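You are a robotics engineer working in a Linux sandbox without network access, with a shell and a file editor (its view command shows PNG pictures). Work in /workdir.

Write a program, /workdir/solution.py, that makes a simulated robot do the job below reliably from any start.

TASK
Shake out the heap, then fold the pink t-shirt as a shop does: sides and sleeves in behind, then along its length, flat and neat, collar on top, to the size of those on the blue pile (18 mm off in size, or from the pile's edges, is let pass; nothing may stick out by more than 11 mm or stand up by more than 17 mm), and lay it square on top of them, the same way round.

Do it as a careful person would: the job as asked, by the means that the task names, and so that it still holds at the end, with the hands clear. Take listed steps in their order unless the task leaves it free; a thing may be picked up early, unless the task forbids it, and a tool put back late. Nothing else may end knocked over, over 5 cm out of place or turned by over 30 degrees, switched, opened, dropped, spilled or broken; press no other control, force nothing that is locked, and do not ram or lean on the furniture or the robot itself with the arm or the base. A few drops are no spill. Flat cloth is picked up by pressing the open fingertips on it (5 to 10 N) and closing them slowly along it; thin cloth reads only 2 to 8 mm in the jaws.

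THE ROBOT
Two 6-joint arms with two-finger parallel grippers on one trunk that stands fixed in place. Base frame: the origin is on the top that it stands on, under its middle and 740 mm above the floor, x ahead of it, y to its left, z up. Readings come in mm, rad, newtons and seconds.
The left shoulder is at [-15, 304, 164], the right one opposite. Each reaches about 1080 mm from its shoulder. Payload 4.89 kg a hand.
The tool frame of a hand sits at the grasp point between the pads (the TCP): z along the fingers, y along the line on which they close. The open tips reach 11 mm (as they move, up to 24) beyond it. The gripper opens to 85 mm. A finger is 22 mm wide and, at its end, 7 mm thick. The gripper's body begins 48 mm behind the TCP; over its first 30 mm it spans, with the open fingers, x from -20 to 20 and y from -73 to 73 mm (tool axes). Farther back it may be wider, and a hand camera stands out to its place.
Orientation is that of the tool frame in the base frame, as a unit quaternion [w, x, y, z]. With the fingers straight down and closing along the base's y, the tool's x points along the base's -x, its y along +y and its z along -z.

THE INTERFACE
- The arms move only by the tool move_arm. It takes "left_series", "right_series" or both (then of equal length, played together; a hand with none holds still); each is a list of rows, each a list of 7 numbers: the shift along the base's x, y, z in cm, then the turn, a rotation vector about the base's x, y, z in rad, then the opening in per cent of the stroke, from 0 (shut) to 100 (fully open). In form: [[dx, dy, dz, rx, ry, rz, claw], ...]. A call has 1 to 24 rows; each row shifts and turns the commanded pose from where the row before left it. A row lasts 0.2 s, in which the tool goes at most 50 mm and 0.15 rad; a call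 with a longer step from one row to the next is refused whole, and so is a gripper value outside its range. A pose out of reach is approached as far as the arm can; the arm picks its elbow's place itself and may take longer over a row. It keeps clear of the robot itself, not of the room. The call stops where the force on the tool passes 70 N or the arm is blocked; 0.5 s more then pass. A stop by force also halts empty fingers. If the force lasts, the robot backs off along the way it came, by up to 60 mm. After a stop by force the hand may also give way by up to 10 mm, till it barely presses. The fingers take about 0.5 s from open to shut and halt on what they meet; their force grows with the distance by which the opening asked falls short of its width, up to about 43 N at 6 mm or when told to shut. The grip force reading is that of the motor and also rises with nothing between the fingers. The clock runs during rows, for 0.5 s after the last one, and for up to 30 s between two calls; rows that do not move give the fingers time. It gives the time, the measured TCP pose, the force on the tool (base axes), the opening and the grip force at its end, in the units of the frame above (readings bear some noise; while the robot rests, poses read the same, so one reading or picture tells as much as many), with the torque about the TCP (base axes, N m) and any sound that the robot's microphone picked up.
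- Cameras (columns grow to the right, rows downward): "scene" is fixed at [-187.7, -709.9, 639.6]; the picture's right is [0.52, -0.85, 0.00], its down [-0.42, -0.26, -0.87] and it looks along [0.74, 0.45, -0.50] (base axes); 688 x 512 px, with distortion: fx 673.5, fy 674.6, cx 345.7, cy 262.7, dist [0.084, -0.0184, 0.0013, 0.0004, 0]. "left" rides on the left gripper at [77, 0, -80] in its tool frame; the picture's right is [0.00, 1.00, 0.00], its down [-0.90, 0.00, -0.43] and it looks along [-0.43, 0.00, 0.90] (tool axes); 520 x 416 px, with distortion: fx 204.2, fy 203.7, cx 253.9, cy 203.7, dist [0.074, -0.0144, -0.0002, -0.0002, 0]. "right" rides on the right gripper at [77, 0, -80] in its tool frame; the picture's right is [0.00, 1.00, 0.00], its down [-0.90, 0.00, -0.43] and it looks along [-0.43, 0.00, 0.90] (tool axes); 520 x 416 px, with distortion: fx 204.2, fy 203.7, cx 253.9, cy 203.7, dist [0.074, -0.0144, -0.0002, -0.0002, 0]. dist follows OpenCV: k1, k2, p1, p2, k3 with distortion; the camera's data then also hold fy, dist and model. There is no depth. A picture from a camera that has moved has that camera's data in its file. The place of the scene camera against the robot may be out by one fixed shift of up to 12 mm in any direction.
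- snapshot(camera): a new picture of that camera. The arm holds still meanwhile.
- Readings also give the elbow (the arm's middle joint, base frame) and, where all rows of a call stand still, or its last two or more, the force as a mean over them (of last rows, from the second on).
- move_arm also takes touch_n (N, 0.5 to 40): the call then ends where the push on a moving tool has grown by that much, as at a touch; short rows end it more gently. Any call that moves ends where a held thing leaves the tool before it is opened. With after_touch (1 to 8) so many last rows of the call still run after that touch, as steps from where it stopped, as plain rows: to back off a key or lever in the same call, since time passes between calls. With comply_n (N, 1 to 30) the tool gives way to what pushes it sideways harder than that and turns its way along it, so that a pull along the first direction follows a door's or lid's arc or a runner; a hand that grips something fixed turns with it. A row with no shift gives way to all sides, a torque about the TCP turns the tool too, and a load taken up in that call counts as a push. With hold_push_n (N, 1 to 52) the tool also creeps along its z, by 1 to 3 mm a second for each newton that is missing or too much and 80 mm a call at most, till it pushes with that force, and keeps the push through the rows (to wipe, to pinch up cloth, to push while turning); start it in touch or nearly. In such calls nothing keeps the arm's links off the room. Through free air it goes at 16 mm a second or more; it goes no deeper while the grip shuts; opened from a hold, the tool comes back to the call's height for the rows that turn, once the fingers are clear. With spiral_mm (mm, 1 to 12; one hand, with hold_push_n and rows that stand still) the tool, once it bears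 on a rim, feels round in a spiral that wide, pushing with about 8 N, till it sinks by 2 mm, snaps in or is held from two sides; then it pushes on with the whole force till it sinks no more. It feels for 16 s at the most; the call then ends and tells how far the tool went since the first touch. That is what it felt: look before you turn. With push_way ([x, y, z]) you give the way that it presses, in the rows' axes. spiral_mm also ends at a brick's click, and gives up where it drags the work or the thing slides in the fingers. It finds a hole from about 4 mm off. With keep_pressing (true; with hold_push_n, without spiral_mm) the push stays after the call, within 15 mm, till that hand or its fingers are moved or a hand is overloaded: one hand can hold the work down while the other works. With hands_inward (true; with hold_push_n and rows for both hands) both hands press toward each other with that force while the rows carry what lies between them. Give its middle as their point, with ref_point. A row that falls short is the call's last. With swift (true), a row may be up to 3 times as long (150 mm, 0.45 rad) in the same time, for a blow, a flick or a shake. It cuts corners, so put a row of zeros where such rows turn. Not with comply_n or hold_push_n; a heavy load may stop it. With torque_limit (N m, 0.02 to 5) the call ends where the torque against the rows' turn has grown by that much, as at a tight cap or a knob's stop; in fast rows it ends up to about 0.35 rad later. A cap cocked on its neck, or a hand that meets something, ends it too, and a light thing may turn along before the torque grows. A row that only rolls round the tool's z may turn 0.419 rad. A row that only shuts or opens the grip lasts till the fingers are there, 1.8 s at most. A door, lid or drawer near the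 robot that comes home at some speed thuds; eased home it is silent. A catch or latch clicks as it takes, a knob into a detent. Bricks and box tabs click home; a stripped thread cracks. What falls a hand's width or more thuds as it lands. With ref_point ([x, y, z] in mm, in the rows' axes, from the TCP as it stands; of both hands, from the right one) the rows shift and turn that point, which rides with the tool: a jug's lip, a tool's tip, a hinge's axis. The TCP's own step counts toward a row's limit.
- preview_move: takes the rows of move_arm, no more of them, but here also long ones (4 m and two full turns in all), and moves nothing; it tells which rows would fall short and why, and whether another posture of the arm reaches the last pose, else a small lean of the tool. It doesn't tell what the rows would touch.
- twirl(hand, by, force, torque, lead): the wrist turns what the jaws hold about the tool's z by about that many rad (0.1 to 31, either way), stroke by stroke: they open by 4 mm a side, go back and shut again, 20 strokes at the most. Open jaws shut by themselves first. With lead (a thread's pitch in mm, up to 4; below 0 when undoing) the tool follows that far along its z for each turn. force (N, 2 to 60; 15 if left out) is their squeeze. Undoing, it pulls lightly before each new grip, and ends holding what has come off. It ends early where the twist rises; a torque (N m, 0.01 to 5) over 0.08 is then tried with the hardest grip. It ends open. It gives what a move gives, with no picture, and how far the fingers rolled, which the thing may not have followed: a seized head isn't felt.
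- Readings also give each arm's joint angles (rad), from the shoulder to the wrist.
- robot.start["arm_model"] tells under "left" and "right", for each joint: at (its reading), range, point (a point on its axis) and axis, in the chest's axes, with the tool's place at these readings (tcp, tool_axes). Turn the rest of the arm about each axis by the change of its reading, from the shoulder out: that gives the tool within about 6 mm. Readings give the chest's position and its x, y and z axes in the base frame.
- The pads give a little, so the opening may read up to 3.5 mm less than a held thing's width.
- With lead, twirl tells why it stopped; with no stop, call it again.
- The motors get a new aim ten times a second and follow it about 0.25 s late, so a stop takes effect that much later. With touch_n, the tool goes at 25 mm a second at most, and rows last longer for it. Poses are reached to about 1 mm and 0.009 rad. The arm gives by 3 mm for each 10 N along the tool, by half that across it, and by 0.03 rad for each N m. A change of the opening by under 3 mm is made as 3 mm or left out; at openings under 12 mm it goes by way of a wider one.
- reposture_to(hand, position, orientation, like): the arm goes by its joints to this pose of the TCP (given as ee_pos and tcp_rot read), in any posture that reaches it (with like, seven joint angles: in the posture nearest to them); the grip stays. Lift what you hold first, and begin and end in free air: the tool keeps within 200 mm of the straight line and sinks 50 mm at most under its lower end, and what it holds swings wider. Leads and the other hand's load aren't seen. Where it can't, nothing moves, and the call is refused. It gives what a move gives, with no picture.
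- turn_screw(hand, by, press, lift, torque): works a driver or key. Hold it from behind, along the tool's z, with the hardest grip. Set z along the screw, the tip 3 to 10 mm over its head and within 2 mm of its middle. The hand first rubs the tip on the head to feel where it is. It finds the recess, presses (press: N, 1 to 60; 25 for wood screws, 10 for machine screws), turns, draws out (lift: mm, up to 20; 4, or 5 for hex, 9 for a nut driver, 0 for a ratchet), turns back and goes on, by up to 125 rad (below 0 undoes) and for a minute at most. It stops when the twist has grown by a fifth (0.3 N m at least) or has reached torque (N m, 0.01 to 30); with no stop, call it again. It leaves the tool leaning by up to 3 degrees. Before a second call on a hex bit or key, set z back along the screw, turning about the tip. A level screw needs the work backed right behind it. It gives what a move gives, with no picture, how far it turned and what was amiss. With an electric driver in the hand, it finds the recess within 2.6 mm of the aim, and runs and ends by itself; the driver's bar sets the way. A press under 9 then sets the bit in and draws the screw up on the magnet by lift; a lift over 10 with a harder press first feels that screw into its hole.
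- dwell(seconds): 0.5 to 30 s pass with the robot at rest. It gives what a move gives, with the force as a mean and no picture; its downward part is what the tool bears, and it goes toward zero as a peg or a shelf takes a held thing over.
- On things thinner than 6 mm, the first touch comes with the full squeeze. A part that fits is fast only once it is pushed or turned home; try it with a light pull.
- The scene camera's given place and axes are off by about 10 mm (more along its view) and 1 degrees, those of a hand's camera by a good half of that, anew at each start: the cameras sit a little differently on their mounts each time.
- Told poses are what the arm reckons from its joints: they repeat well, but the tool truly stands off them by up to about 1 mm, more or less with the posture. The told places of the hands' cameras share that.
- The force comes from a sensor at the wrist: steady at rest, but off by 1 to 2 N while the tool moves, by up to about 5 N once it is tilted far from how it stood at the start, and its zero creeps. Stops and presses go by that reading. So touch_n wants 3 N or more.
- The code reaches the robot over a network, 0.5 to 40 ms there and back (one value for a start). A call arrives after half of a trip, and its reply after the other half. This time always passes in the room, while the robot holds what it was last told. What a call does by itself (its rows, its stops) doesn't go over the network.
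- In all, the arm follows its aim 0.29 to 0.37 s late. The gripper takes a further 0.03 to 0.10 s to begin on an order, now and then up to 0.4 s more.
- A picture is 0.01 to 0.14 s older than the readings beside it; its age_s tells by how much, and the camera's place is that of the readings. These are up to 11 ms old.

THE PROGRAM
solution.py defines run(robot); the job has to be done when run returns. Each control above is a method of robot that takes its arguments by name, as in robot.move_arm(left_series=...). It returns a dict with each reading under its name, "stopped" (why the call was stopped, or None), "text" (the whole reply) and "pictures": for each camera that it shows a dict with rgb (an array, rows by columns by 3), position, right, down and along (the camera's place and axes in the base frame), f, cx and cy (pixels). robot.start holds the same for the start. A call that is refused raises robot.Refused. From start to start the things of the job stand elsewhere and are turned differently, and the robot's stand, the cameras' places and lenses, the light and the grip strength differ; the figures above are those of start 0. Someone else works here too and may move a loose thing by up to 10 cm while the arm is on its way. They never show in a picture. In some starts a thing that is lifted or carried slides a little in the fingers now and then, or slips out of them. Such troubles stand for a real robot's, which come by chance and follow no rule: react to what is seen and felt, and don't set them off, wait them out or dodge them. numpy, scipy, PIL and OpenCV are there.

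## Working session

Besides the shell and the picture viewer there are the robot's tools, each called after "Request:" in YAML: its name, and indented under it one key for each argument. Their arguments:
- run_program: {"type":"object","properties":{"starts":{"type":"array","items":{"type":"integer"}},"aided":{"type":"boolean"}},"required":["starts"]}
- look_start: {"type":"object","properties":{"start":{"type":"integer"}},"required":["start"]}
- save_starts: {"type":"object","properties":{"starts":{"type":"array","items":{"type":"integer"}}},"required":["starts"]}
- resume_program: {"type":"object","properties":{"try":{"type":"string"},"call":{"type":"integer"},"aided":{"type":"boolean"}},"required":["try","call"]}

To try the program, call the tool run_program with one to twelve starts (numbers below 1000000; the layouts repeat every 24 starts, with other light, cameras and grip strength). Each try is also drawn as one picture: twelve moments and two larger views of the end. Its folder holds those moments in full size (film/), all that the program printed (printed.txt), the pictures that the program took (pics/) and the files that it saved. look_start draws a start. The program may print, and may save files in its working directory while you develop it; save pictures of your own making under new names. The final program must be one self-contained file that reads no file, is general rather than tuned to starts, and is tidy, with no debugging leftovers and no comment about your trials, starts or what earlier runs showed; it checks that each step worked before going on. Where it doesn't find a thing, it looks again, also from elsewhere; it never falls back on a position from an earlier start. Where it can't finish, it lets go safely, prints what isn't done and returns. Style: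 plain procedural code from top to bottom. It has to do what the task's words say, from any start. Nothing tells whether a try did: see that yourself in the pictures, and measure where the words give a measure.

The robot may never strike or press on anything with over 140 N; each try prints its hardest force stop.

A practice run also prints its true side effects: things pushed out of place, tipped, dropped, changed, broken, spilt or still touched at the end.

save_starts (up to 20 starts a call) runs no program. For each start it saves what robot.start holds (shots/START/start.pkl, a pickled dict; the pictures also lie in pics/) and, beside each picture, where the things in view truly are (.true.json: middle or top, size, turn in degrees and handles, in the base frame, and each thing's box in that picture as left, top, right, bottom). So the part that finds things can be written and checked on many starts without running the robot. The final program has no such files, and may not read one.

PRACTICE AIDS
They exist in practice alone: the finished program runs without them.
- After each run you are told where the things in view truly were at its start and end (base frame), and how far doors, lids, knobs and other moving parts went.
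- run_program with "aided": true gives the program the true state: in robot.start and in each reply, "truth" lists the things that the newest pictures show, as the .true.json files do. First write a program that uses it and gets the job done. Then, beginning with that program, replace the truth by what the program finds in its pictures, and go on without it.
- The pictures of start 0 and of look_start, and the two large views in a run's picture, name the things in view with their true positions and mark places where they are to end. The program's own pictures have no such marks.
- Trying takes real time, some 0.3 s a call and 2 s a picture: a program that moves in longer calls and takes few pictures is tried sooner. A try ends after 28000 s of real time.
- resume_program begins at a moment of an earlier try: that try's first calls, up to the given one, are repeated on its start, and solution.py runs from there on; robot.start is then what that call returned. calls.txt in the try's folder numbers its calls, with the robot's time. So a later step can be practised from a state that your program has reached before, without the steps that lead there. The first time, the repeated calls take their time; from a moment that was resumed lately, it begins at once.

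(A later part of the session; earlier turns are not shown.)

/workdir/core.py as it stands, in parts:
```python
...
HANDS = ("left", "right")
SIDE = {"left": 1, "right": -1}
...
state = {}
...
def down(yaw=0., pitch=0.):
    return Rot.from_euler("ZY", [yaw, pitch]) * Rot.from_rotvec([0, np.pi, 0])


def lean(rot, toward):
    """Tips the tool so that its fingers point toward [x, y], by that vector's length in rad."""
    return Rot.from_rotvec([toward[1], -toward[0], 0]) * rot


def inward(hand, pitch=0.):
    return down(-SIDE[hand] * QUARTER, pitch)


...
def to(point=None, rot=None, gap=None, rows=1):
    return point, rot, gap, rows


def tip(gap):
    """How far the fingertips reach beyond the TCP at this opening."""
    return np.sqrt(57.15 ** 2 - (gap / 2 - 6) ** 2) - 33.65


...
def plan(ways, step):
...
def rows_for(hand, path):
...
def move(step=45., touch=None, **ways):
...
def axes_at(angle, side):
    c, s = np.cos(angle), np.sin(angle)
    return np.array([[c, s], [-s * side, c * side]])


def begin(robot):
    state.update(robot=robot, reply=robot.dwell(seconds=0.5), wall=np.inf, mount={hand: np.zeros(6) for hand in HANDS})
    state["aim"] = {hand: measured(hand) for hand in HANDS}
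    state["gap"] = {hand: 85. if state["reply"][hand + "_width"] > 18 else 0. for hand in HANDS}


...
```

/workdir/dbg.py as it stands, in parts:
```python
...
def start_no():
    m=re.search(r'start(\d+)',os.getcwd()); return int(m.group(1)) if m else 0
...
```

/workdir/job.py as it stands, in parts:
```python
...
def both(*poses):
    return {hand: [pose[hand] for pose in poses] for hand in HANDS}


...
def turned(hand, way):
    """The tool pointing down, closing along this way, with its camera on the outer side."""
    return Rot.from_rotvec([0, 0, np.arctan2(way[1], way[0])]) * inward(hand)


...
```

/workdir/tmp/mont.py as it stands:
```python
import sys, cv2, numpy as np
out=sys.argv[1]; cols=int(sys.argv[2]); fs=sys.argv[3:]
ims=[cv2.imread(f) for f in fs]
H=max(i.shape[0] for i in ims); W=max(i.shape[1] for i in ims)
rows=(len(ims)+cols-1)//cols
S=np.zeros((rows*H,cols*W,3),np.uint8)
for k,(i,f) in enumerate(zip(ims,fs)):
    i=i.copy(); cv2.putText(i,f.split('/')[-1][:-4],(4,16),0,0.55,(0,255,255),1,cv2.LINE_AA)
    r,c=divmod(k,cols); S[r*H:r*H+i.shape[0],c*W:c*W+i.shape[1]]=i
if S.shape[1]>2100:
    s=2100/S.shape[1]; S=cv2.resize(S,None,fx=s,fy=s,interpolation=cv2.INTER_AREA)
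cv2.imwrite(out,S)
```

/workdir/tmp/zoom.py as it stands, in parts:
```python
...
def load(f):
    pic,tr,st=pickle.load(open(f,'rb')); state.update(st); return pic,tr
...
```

View /workdir/tmp/m.png

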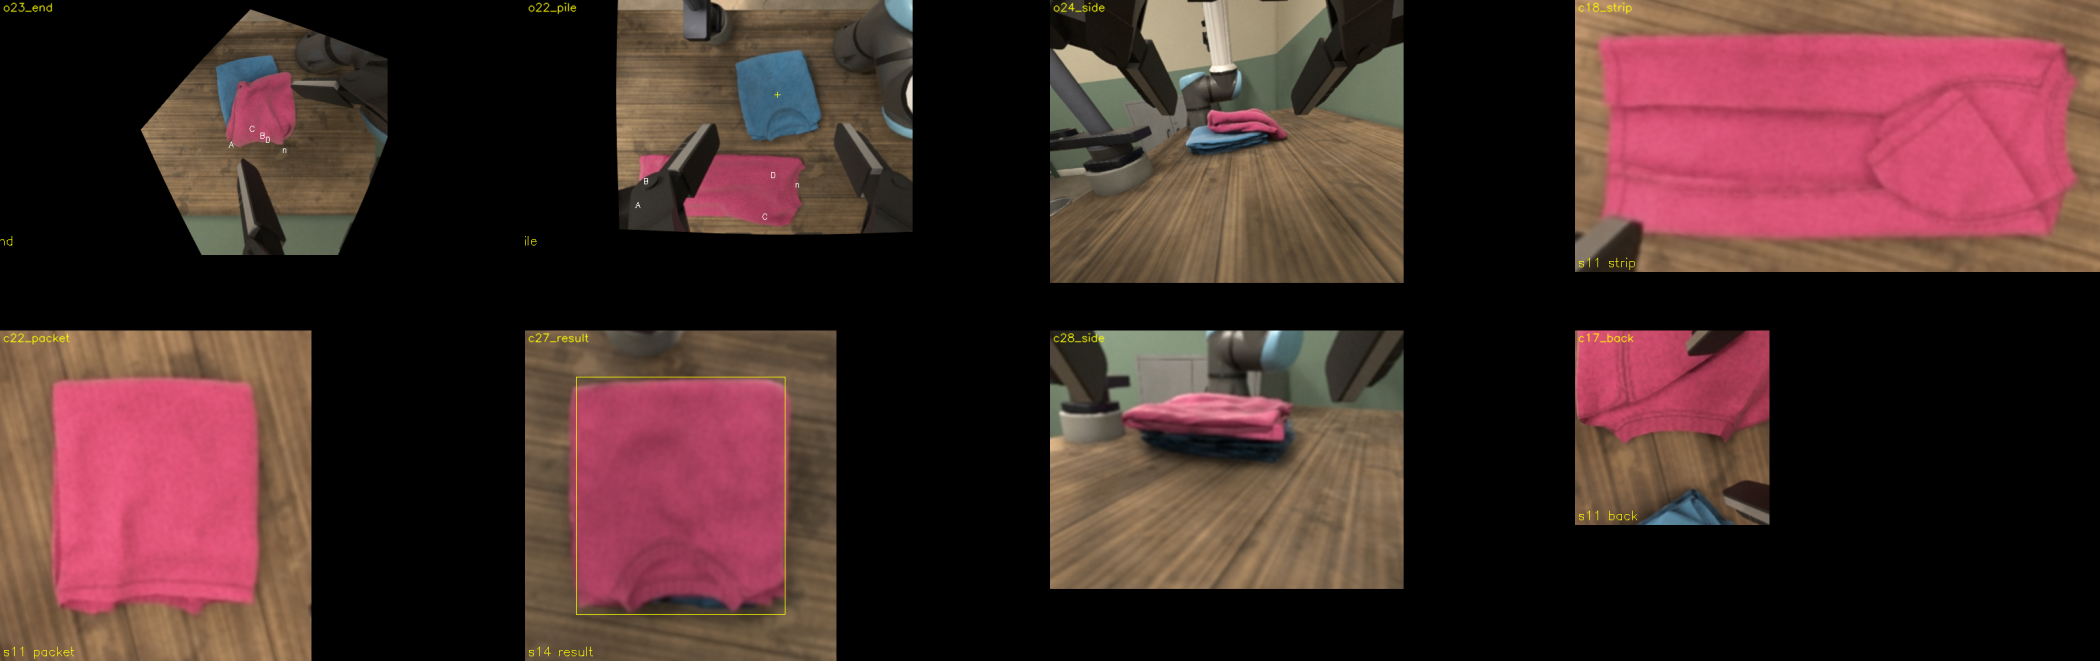

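```bash
cd /workdir; for r in 029 030 031 032 033 034; do echo == $r; cat runs/${r}_start14/printed.txt | cut -c1-200; ls runs/${r}_start14 | grep -E '^[cs][0-9]' | tr '\n' ' '; done; sed -n '/^def fold_onto_pile/,$p' tmp/job_v4_routeB.py | tail -32; python3 tmp/mont.py tmp/m.png 4 runs/031_start14/s*hang.png runs/031_start14/c*result.png runs/031_start14/c*side.png  runs/032_start14/s*hang.png runs/032_start14/c*result.png runs/032_start14/c*side.png
```

```text
== 029
edges [np.float64(236.84839704676406), np.float64(239.14632346627351)] hang 200.84839704676406
lay leans 0 0
True
result [-16.1 -15.4] [288.2 217.9] 11.0 top 108.0
result [ -6.9 -18. ] [260.2 222.5] 6.9 top 113.0
266.7 ['right hand out of reach, approached as far as the arm can: row 1 (row 1: the arm would meet the other arm; short by 83.0 mm and 0.0 rad)']
result [-36.2  -6.1] [310.6 185.1] 27.1 top 105.0
c43_result.png c44_side.png c45_result.png c46_side.png c47_result.png c48_side.png s42_hang.png == 030
edges [np.float64(237.2536491423608), np.float64(239.19981310688377)] hang 185.2536491423608
lay leans 0 0
True
result [ 41.4 -38.7] [221.1 285. ] -15.2 top 83.0
result [ 53.3 -42.7] [214.4 292.2] -3.8 top 76.0
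result [ 54.2 -42.1] [215.4 292.9] -6.4 top 68.0
c43_result.png c44_side.png c45_result.png c46_side.png c47_result.png c48_side.png s42_hang.png == 031
145.0 ['right hand out of reach, approached as far as the arm can: row 13 (row 13: joint 6 at its end (1 is at the shoulder); short by 8.0 mm and 0.07 rad)']
top 29.0
ends {'left': array([  2.5, 478.9]), 'right': array([  1. , 482.7])} sides [-107.6  106.2]
156.0 ['stopped in row 10 (left hand): the held thing left the tool; the commanded pose is now the measured one']
False
result [ -11.5 -285.3] [190.  335.1] 17.5 top 67.0
result [ -12.1 -285.4] [190.2 335.2] 17.5 top 67.0
c32_strip.png c34_result.png c35_side.png c36_result.png c37_side.png s33_hang.png == 032
top 27.0
ends {'left': array([  2. , 472.5]), 'right': array([  1.2, 479.5])} sides [-109.1  106.3]
177.5 ['left hand out of reach, approached as far as the arm can: row 4 (row 4: joint 3 at its end (1 is at the shoulder); short by 28.0 mm and 0.017 rad)']
lay leans 0 0 hang 437.3906855043791
result [44.4  0.6] [224.5 235.1] -12.2 top 86.0
result [44.5 -1.7] [226. 234.] -10.3 top 77.0
c32_strip.png c36_result.png c37_side.png c38_result.png c39_side.png s33_hang.png s34_hang.png s35_hang.png == 033
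ends {'left': array([  2. , 474.9]), 'right': array([  1.4, 479.6])} sides [-109.3  106.2]
lay leans 0 0 hang 438.6037963847607
result [20.3  5.7] [239.4 255.1] -1.3 top 90.0
result [21.7  8.4] [246.6 245.1] -3.2 top 83.0
c37_result.png c38_side.png c39_result.png c40_side.png s34_hang.png s35_hang.png s36_hang.png == 034
pile (array([206.3,  87.7]), array([1. , 0.2]), np.float64(1.0), array([ 0.1, -0. ,  0. , -0. ], dtype=float32))
edges [np.float64(236.62755801195252), np.float64(239.10971154485742)] hang 196.62755801195252
lay leans 0 0
True
result [-0.6  0.2] [238.2 215.2] -0.3 top 77.0
c43_packet.png c45_result.png c46_side.png s44_hang.png     high = PILE_TOP + hang + 25
    lifts = [{hand: to(closing[hand][-1][0] + [*(-back * axes[0]), up]) for hand in HANDS} for back, up in ((10, 50), (50, 180), (50, 340))]
    move(45, **closing)
    move(45, **both(lifts[0]))
    if not holds(*HANDS):
        return False
    move(45, **both(*lifts[1:]))
    show("hang")
    if not holds(*HANDS):
        return False
    start = grip - 50 * axes[0]
    move(45, **both(*[pose(start + (out - start) * share, high, first + (last - first) * min(1.3 * share, 1)) for share in np.linspace(0, 1, 8)]))
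    show("hang")
    end, top = hang - 352, PILE_TOP + hang
    final = np.array([[-0.7, 0], [-0.7, 0]])
    for left, right in ((0, 0), (0.15, 0), (0.3, 0.15), (0.45, 0.3), (0.6, 0.45), (0.75, 0.6)):
        leans = np.array([[-0.6, left], [-0.7, right]])
        back = both(pose(centre + 140 * along, top + 12, rows=4), pose(centre + 105 * along, top - 12, rows=2),
                    pose(centre + 55 * along, top - 52, last, leans / 4), pose(centre - 125 * along, top - 226, last, leans))
        forth = both(pose(centre - 85 * along, top - 246, last, leans),
                     pose(centre + (end - 40) * along, PILE_TOP + 60, last, (leans + final) / 2),
                     pose(centre + end * along, PILE_TOP + 18, last, final, 3))
        if in_reach(**then(back, forth)):
            break
    print("lay leans", left, right, "hang", hang)
    move(35, **back)
    show("hang")
    move(35, **forth)
    done = holds(*HANDS)
    move(45, **{hand: [to(gap=26, rows=3), to(place(hand) + [*(55 * along), 3], rows=4), to(place(hand) + [*(70 * along), 90])]
                for hand in HANDS})
    return done
```

View /workdir/tmp/m.png

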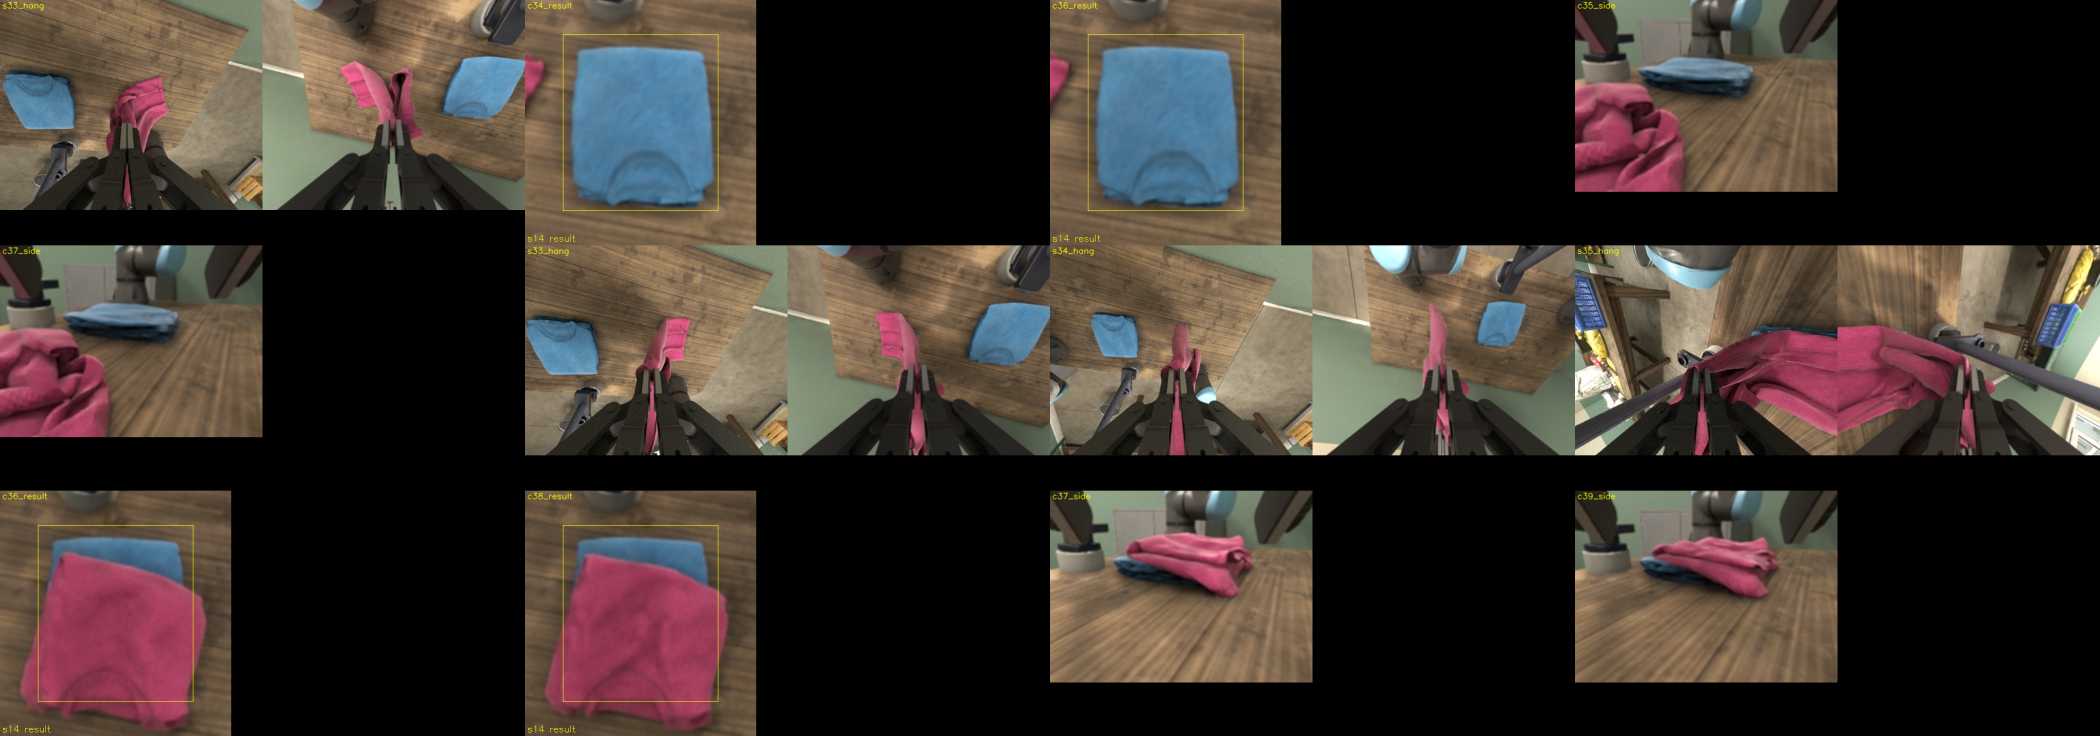

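```bash
cd /workdir; python3 -c "
import cv2,numpy as np
rows=[]
for f in ('runs/038_start11/s43_hang.png','runs/038_start11/s43_high.png','runs/034_start14/s44_hang.png'):
    im=cv2.imread(f); rows.append(np.hstack([im[130:416,130:390],im[130:416,650:910]]))
cv2.imwrite('tmp/m.png',cv2.resize(np.hstack(rows),None,fx=1.35,fy=1.35,interpolation=cv2.INTER_CUBIC))
"; cut -c1-220 runs/038_start11/log.txt; cat tmp/kin.py | head -60
```

```text
TRUTH 41 {'centre': [289.0, -114.0, 10.0], 'top_z': 31.0, 'own_corners': [[311.0, 13.0, 12.0], [210.0, -8.0, 5.0], [338.0, -77.0, 9.0], [238.0, -113.0, 11.0]], 'lies_open': 0.28, 'neck': [252.0, 2.0, 2.0]}
[1542s t=204.5] L[349  38 213] F[ 0.8 -0.7 -0.6] w60.4 g0.0 R[188 -83 212] F[-0.2 -0.7  1. ] w60.4 g0.1 
[1544s t=205.8] L[344   4  57] F[ 0.8 -0.4  0.3] w55.2 g0.1 R[181 -33  56] F[-0.4 -0.4  1.1] w64.3 g0.1 
[1548s t=206.9] L[344   3  25] F[-1.  -0.1  5.4] w55.6 g1.1 R[181 -33  23] F[-1.1  0.7  7.7] w65.2 g1.2 
[1640s t=214.7] L[346  -9  26] F[0.6 0.3 5.2] w8.8 g15.5 R[185 -49  25] F[-1.1  2.7 11.9] w8.4 g12.2 
[1677s t=216.4] L[358 -56 116] F[ 0.8  0.2 -0.8] w7.6 g11.2 R[197 -97 116] F[ 0.2 -0.1  1.7] w7.6 g9.9 
TRUTH 42 {'centre': [295.0, -134.0, 39.0], 'top_z': 137.0, 'own_corners': [[333.0, -54.0, 100.0], [218.0, -74.0, 110.0], [343.0, -92.0, 38.0], [242.0, -127.0, 33.0]], 'lies_open': 0.2, 'neck': [267.0, -69.0, 95.0]}
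TRUTH 43 {'centre': [295.0, -134.0, 39.0], 'top_z': 137.0, 'own_corners': [[333.0, -54.0, 100.0], [218.0, -74.0, 110.0], [343.0, -92.0, 38.0], [242.0, -127.0, 33.0]], 'lies_open': 0.2, 'neck': [267.0, -69.0, 95.0]}
[1702s t=218.4] L[ 391 -182  247] F[ 1.3 -0.2 -0.9] w7.6 g11.8 R[ 229 -223  247] F[0.5 0.  1. ] w7.6 g10.4 
[1790s t=222.4] L[391 210 279] F[ 0.4 -0.5 -0.8] w7.2 g10.5 R[333  52 279] F[ 0.4  0.3 -0.3] w7.6 g9.7 
[1934s t=227.9] L[292 246  76] F[-0.7  1.3 -0.3] w7.2 g10.0 R[233  89  76] F[-0.8  2.2  0.6] w7.6 g10.3 
[1990s t=230.7] L[362 220 166] F[-1.6  1.2 -0.8] w25.9 g0.2 R[304  62 167] F[-1.   2.3 -0.6] w25.6 g0.1 
[2016s t=234.2] L[330 778 380] F[ 0.4 -0.4  0.2] w85.2 g0.1 R[279 176 330] F[-0.8  1.  -0.1] w84.8 g0.0 
TRUTH 44 {'centre': [178.0, 201.0, 57.0], 'top_z': 90.0, 'own_corners': [[308.0, 207.0, 56.0], [267.0, 112.0, 63.0], [205.0, 247.0, 65.0], [163.0, 161.0, 51.0]], 'lies_open': 0.26, 'neck': [276.0, 151.0, 51.0]}
[2021s t=236.9] L[331 778 380] F[ 0.7 -0.3  0.1] w85.2 g0.1 R[ 353 -134  130] F[-0.4  0.9 -1.7] w84.8 g0.1 
TRUTH 45 {'centre': [178.0, 201.0, 57.0], 'top_z': 90.0, 'own_corners': [[308.0, 207.0, 56.0], [267.0, 112.0, 63.0], [205.0, 247.0, 65.0], [163.0, 161.0, 51.0]], 'lies_open': 0.26, 'neck': [276.0, 151.0, 51.0]}
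import numpy as np, pickle
from scipy.spatial.transform import Rotation as Rot
M=pickle.load(open('/workdir/shots/0/start.pkl','rb'))['arm_model']
CH=np.array([0,0,164.])
IDX=[0,1,3,4,5,6]
def fk(h,q,full=False):
    m=M[h]; R=np.eye(3); t=np.zeros(3); pts=[]; axs=[]
    for i,a in zip(IDX,q):
        p=R@np.array(m['point'][i])+t; ax=R@np.array(m['axis'][i]); ax/=np.linalg.norm(ax)
        pts.append(p+CH); axs.append(ax)
        Q=Rot.from_rotvec(ax*(a-m['at'][i])).as_matrix()
        R=Q@R; t=Q@(t-p)+p
    P=R@np.array(m['tcp'])+t+CH; T=R@np.array(m['tool_axes']).T
    return (P,T,np.array(pts),np.array(axs)) if full else (P,T)
def home(h): return np.array(M[h]['at'])[IDX]
def lim(h): return np.array(M[h]['range'])[IDX]
def ik(h,P,T,q0,it=60):
    q=q0.copy(); L=lim(h)
    for _ in range(it):
        p,t,pts,axs=fk(h,q,True)
        e=np.r_[(P-p)/300,Rot.from_matrix(T@t.T).as_rotvec()]
        if np.linalg.norm(e)<1e-4: break
        J=np.vstack([np.cross(axs,p-pts).T/300,axs.T])
        dq=J.T@np.linalg.solve(J@J.T+1e-3*np.eye(6),e)
        dq*=min(1,0.3/np.abs(dq).max()); q=np.clip(q+dq,L[:,0],L[:,1])
    p,t=fk(h,q)
    return q,np.linalg.norm(P-p),Rot.from_matrix(T@t.T).magnitude()
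def track(h,P,R,q0=None,n=12):
    q=home(h) if q0 is None else q0
    p0,t0=fk(h,q); r0=Rot.from_matrix(t0); w=(R*r0.inv()).as_rotvec()
    for s in np.linspace(0,1,n+1)[1:]:
        q,e,a=ik(h,p0+(np.array(P)-p0)*s,(Rot.from_rotvec(w*s)*r0).as_matrix(),q)
    return q,e,a
DOWN=Rot.from_matrix(np.diag([-1.,1,-1]))
if __name__=='__main__':
    np.set_printoptions(precision=2,suppress=True)
    for x in (200,300,400,500,580):
        row=[]
        for y in (-500,-400,-300,-200,-100,0,100,200,300,400):
            q=None; zm=None
            for z in range(0,900,20):
                q2,e,a=track('right',[x,y,z],DOWN,q,n=12 if q is None else 1)
                if e>1: 
                    if zm is not None: break
                    continue
                q=q2; zm=z
            row.append(zm)
        print(x,row)
```

View /workdir/tmp/m.png

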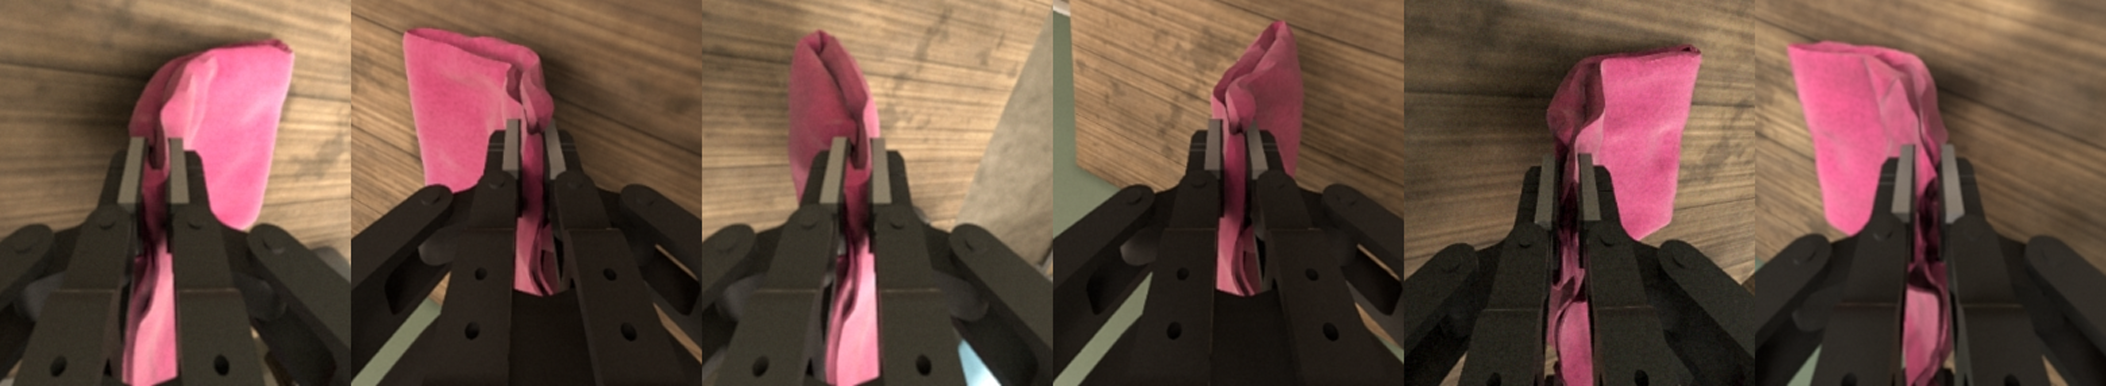

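```bash
cd /workdir; cp job.py tmp/job_v6.py; cat > solution.py <<'EOF'
import sys
sys.path.insert(0,'/workdir')
from dbg import *
from job import *
def why(**ways):
    series = {hand + "_series": rows_for(hand, path[:24])[0] for hand, path in plan(ways, 150.).items()}
    t=state["robot"].preview_move(**series)["text"]
    if "every row is in reach" in t: return '.'
    m=re.findall(r'short by ([\d.]+)',t); s=max(map(float,m)) if m else -1
    return ('L' if 'left' in t else '')+('R' if 'right' in t else '')+('b' if 'body' in t else '')+('o' if 'other arm' in t else '')+('s' if 'itself' in t else '')+('j' if 'joint' in t else '')+str(int(s))
def run(robot):
    begin(robot); n=start_no()%24
    state['wall']=543 if n in(9,16,22,23) else 593 if n in(3,5,17,21) else 643
    c,a=pickle.load(open('/workdir/tmp/piles.pkl','rb'))[n]; centre=np.array(c[:2]); axes=axes_at(a,1); state['pile']=centre,axes; along=axes[0]
    span=168; high=256
    def pose(u,z,fw=(0,0),side=(0,0)):
        P={}
        for hand,f,s in zip(HANDS,fw,side):
            rot=lean(turned(hand,along),-f*along); ax=rot.apply([0,1,0]); ax=ax*np.sign(ax[:2]@along)
            rot=Rot.from_rotvec(s*ax)*rot
            P[hand]=to(np.array([*(centre+u*along+SIDE[hand]*span/2*axes[1]),z])-rot.apply([0,0,tip(0)]),rot,0)
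        return P
    move(110,left=to([400,330,420],inward('left')),right=to([400,-100,420],inward('right')))
    move(110,**both(pose(190,high))); move(110,**both(pose(40,high,(.6,.7))))
    print('start',n,centre,round(np.degrees(a)))
    for u in(-120,-105):
        print('u',u)
        for f in(0.6,0.8,1.0,1.2):
            print(f,[why(**both(pose(u,high,(f,f),(s,max(s-.15,0))),pose(u,high-36,(f,f),(s,max(s-.15,0))),pose(-44,high-100,(f,f),(s,max(s-.15,0))))) for s in(-.15,0,.15,.3,.45)])
    move(110,**both(pose(170,high+60)))
    for park in ([330,780,380,0.7],[60,800,380,1.4]):
        move(110,left=[to([state["wall"] - 170, 520, 330], down(), 85), to([330, 780, 380], down(0.7))][(park[0]<100):]+[to(park[:3],down(park[3]))],right=to([*(centre+[120,-100]),250],inward('right')))
        print('park',park,state['reply']['left_elbow'])
        for name,way in(('across',-axes[1]),('along',along)):
          for ln in([0,0],[0,.25],[0,.5],[-.25,0],[-.5,0]):
            out=[]
            for s,t in((-105,75),(-60,75),(0,75),(90,75),(-105,0),(-105,-75)):
                spot=centre+np.array([s,t])@axes
                rot=lean(turned('right',way),np.array(ln)@axes); low=np.array([*spot,45])-rot.apply([0,0,tip(36)])
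                out.append(why(right=[to(low+[0,0,60],rot,36),to(low)]))
            print(name,ln,out)
EOF
```

```text
(no output)
```

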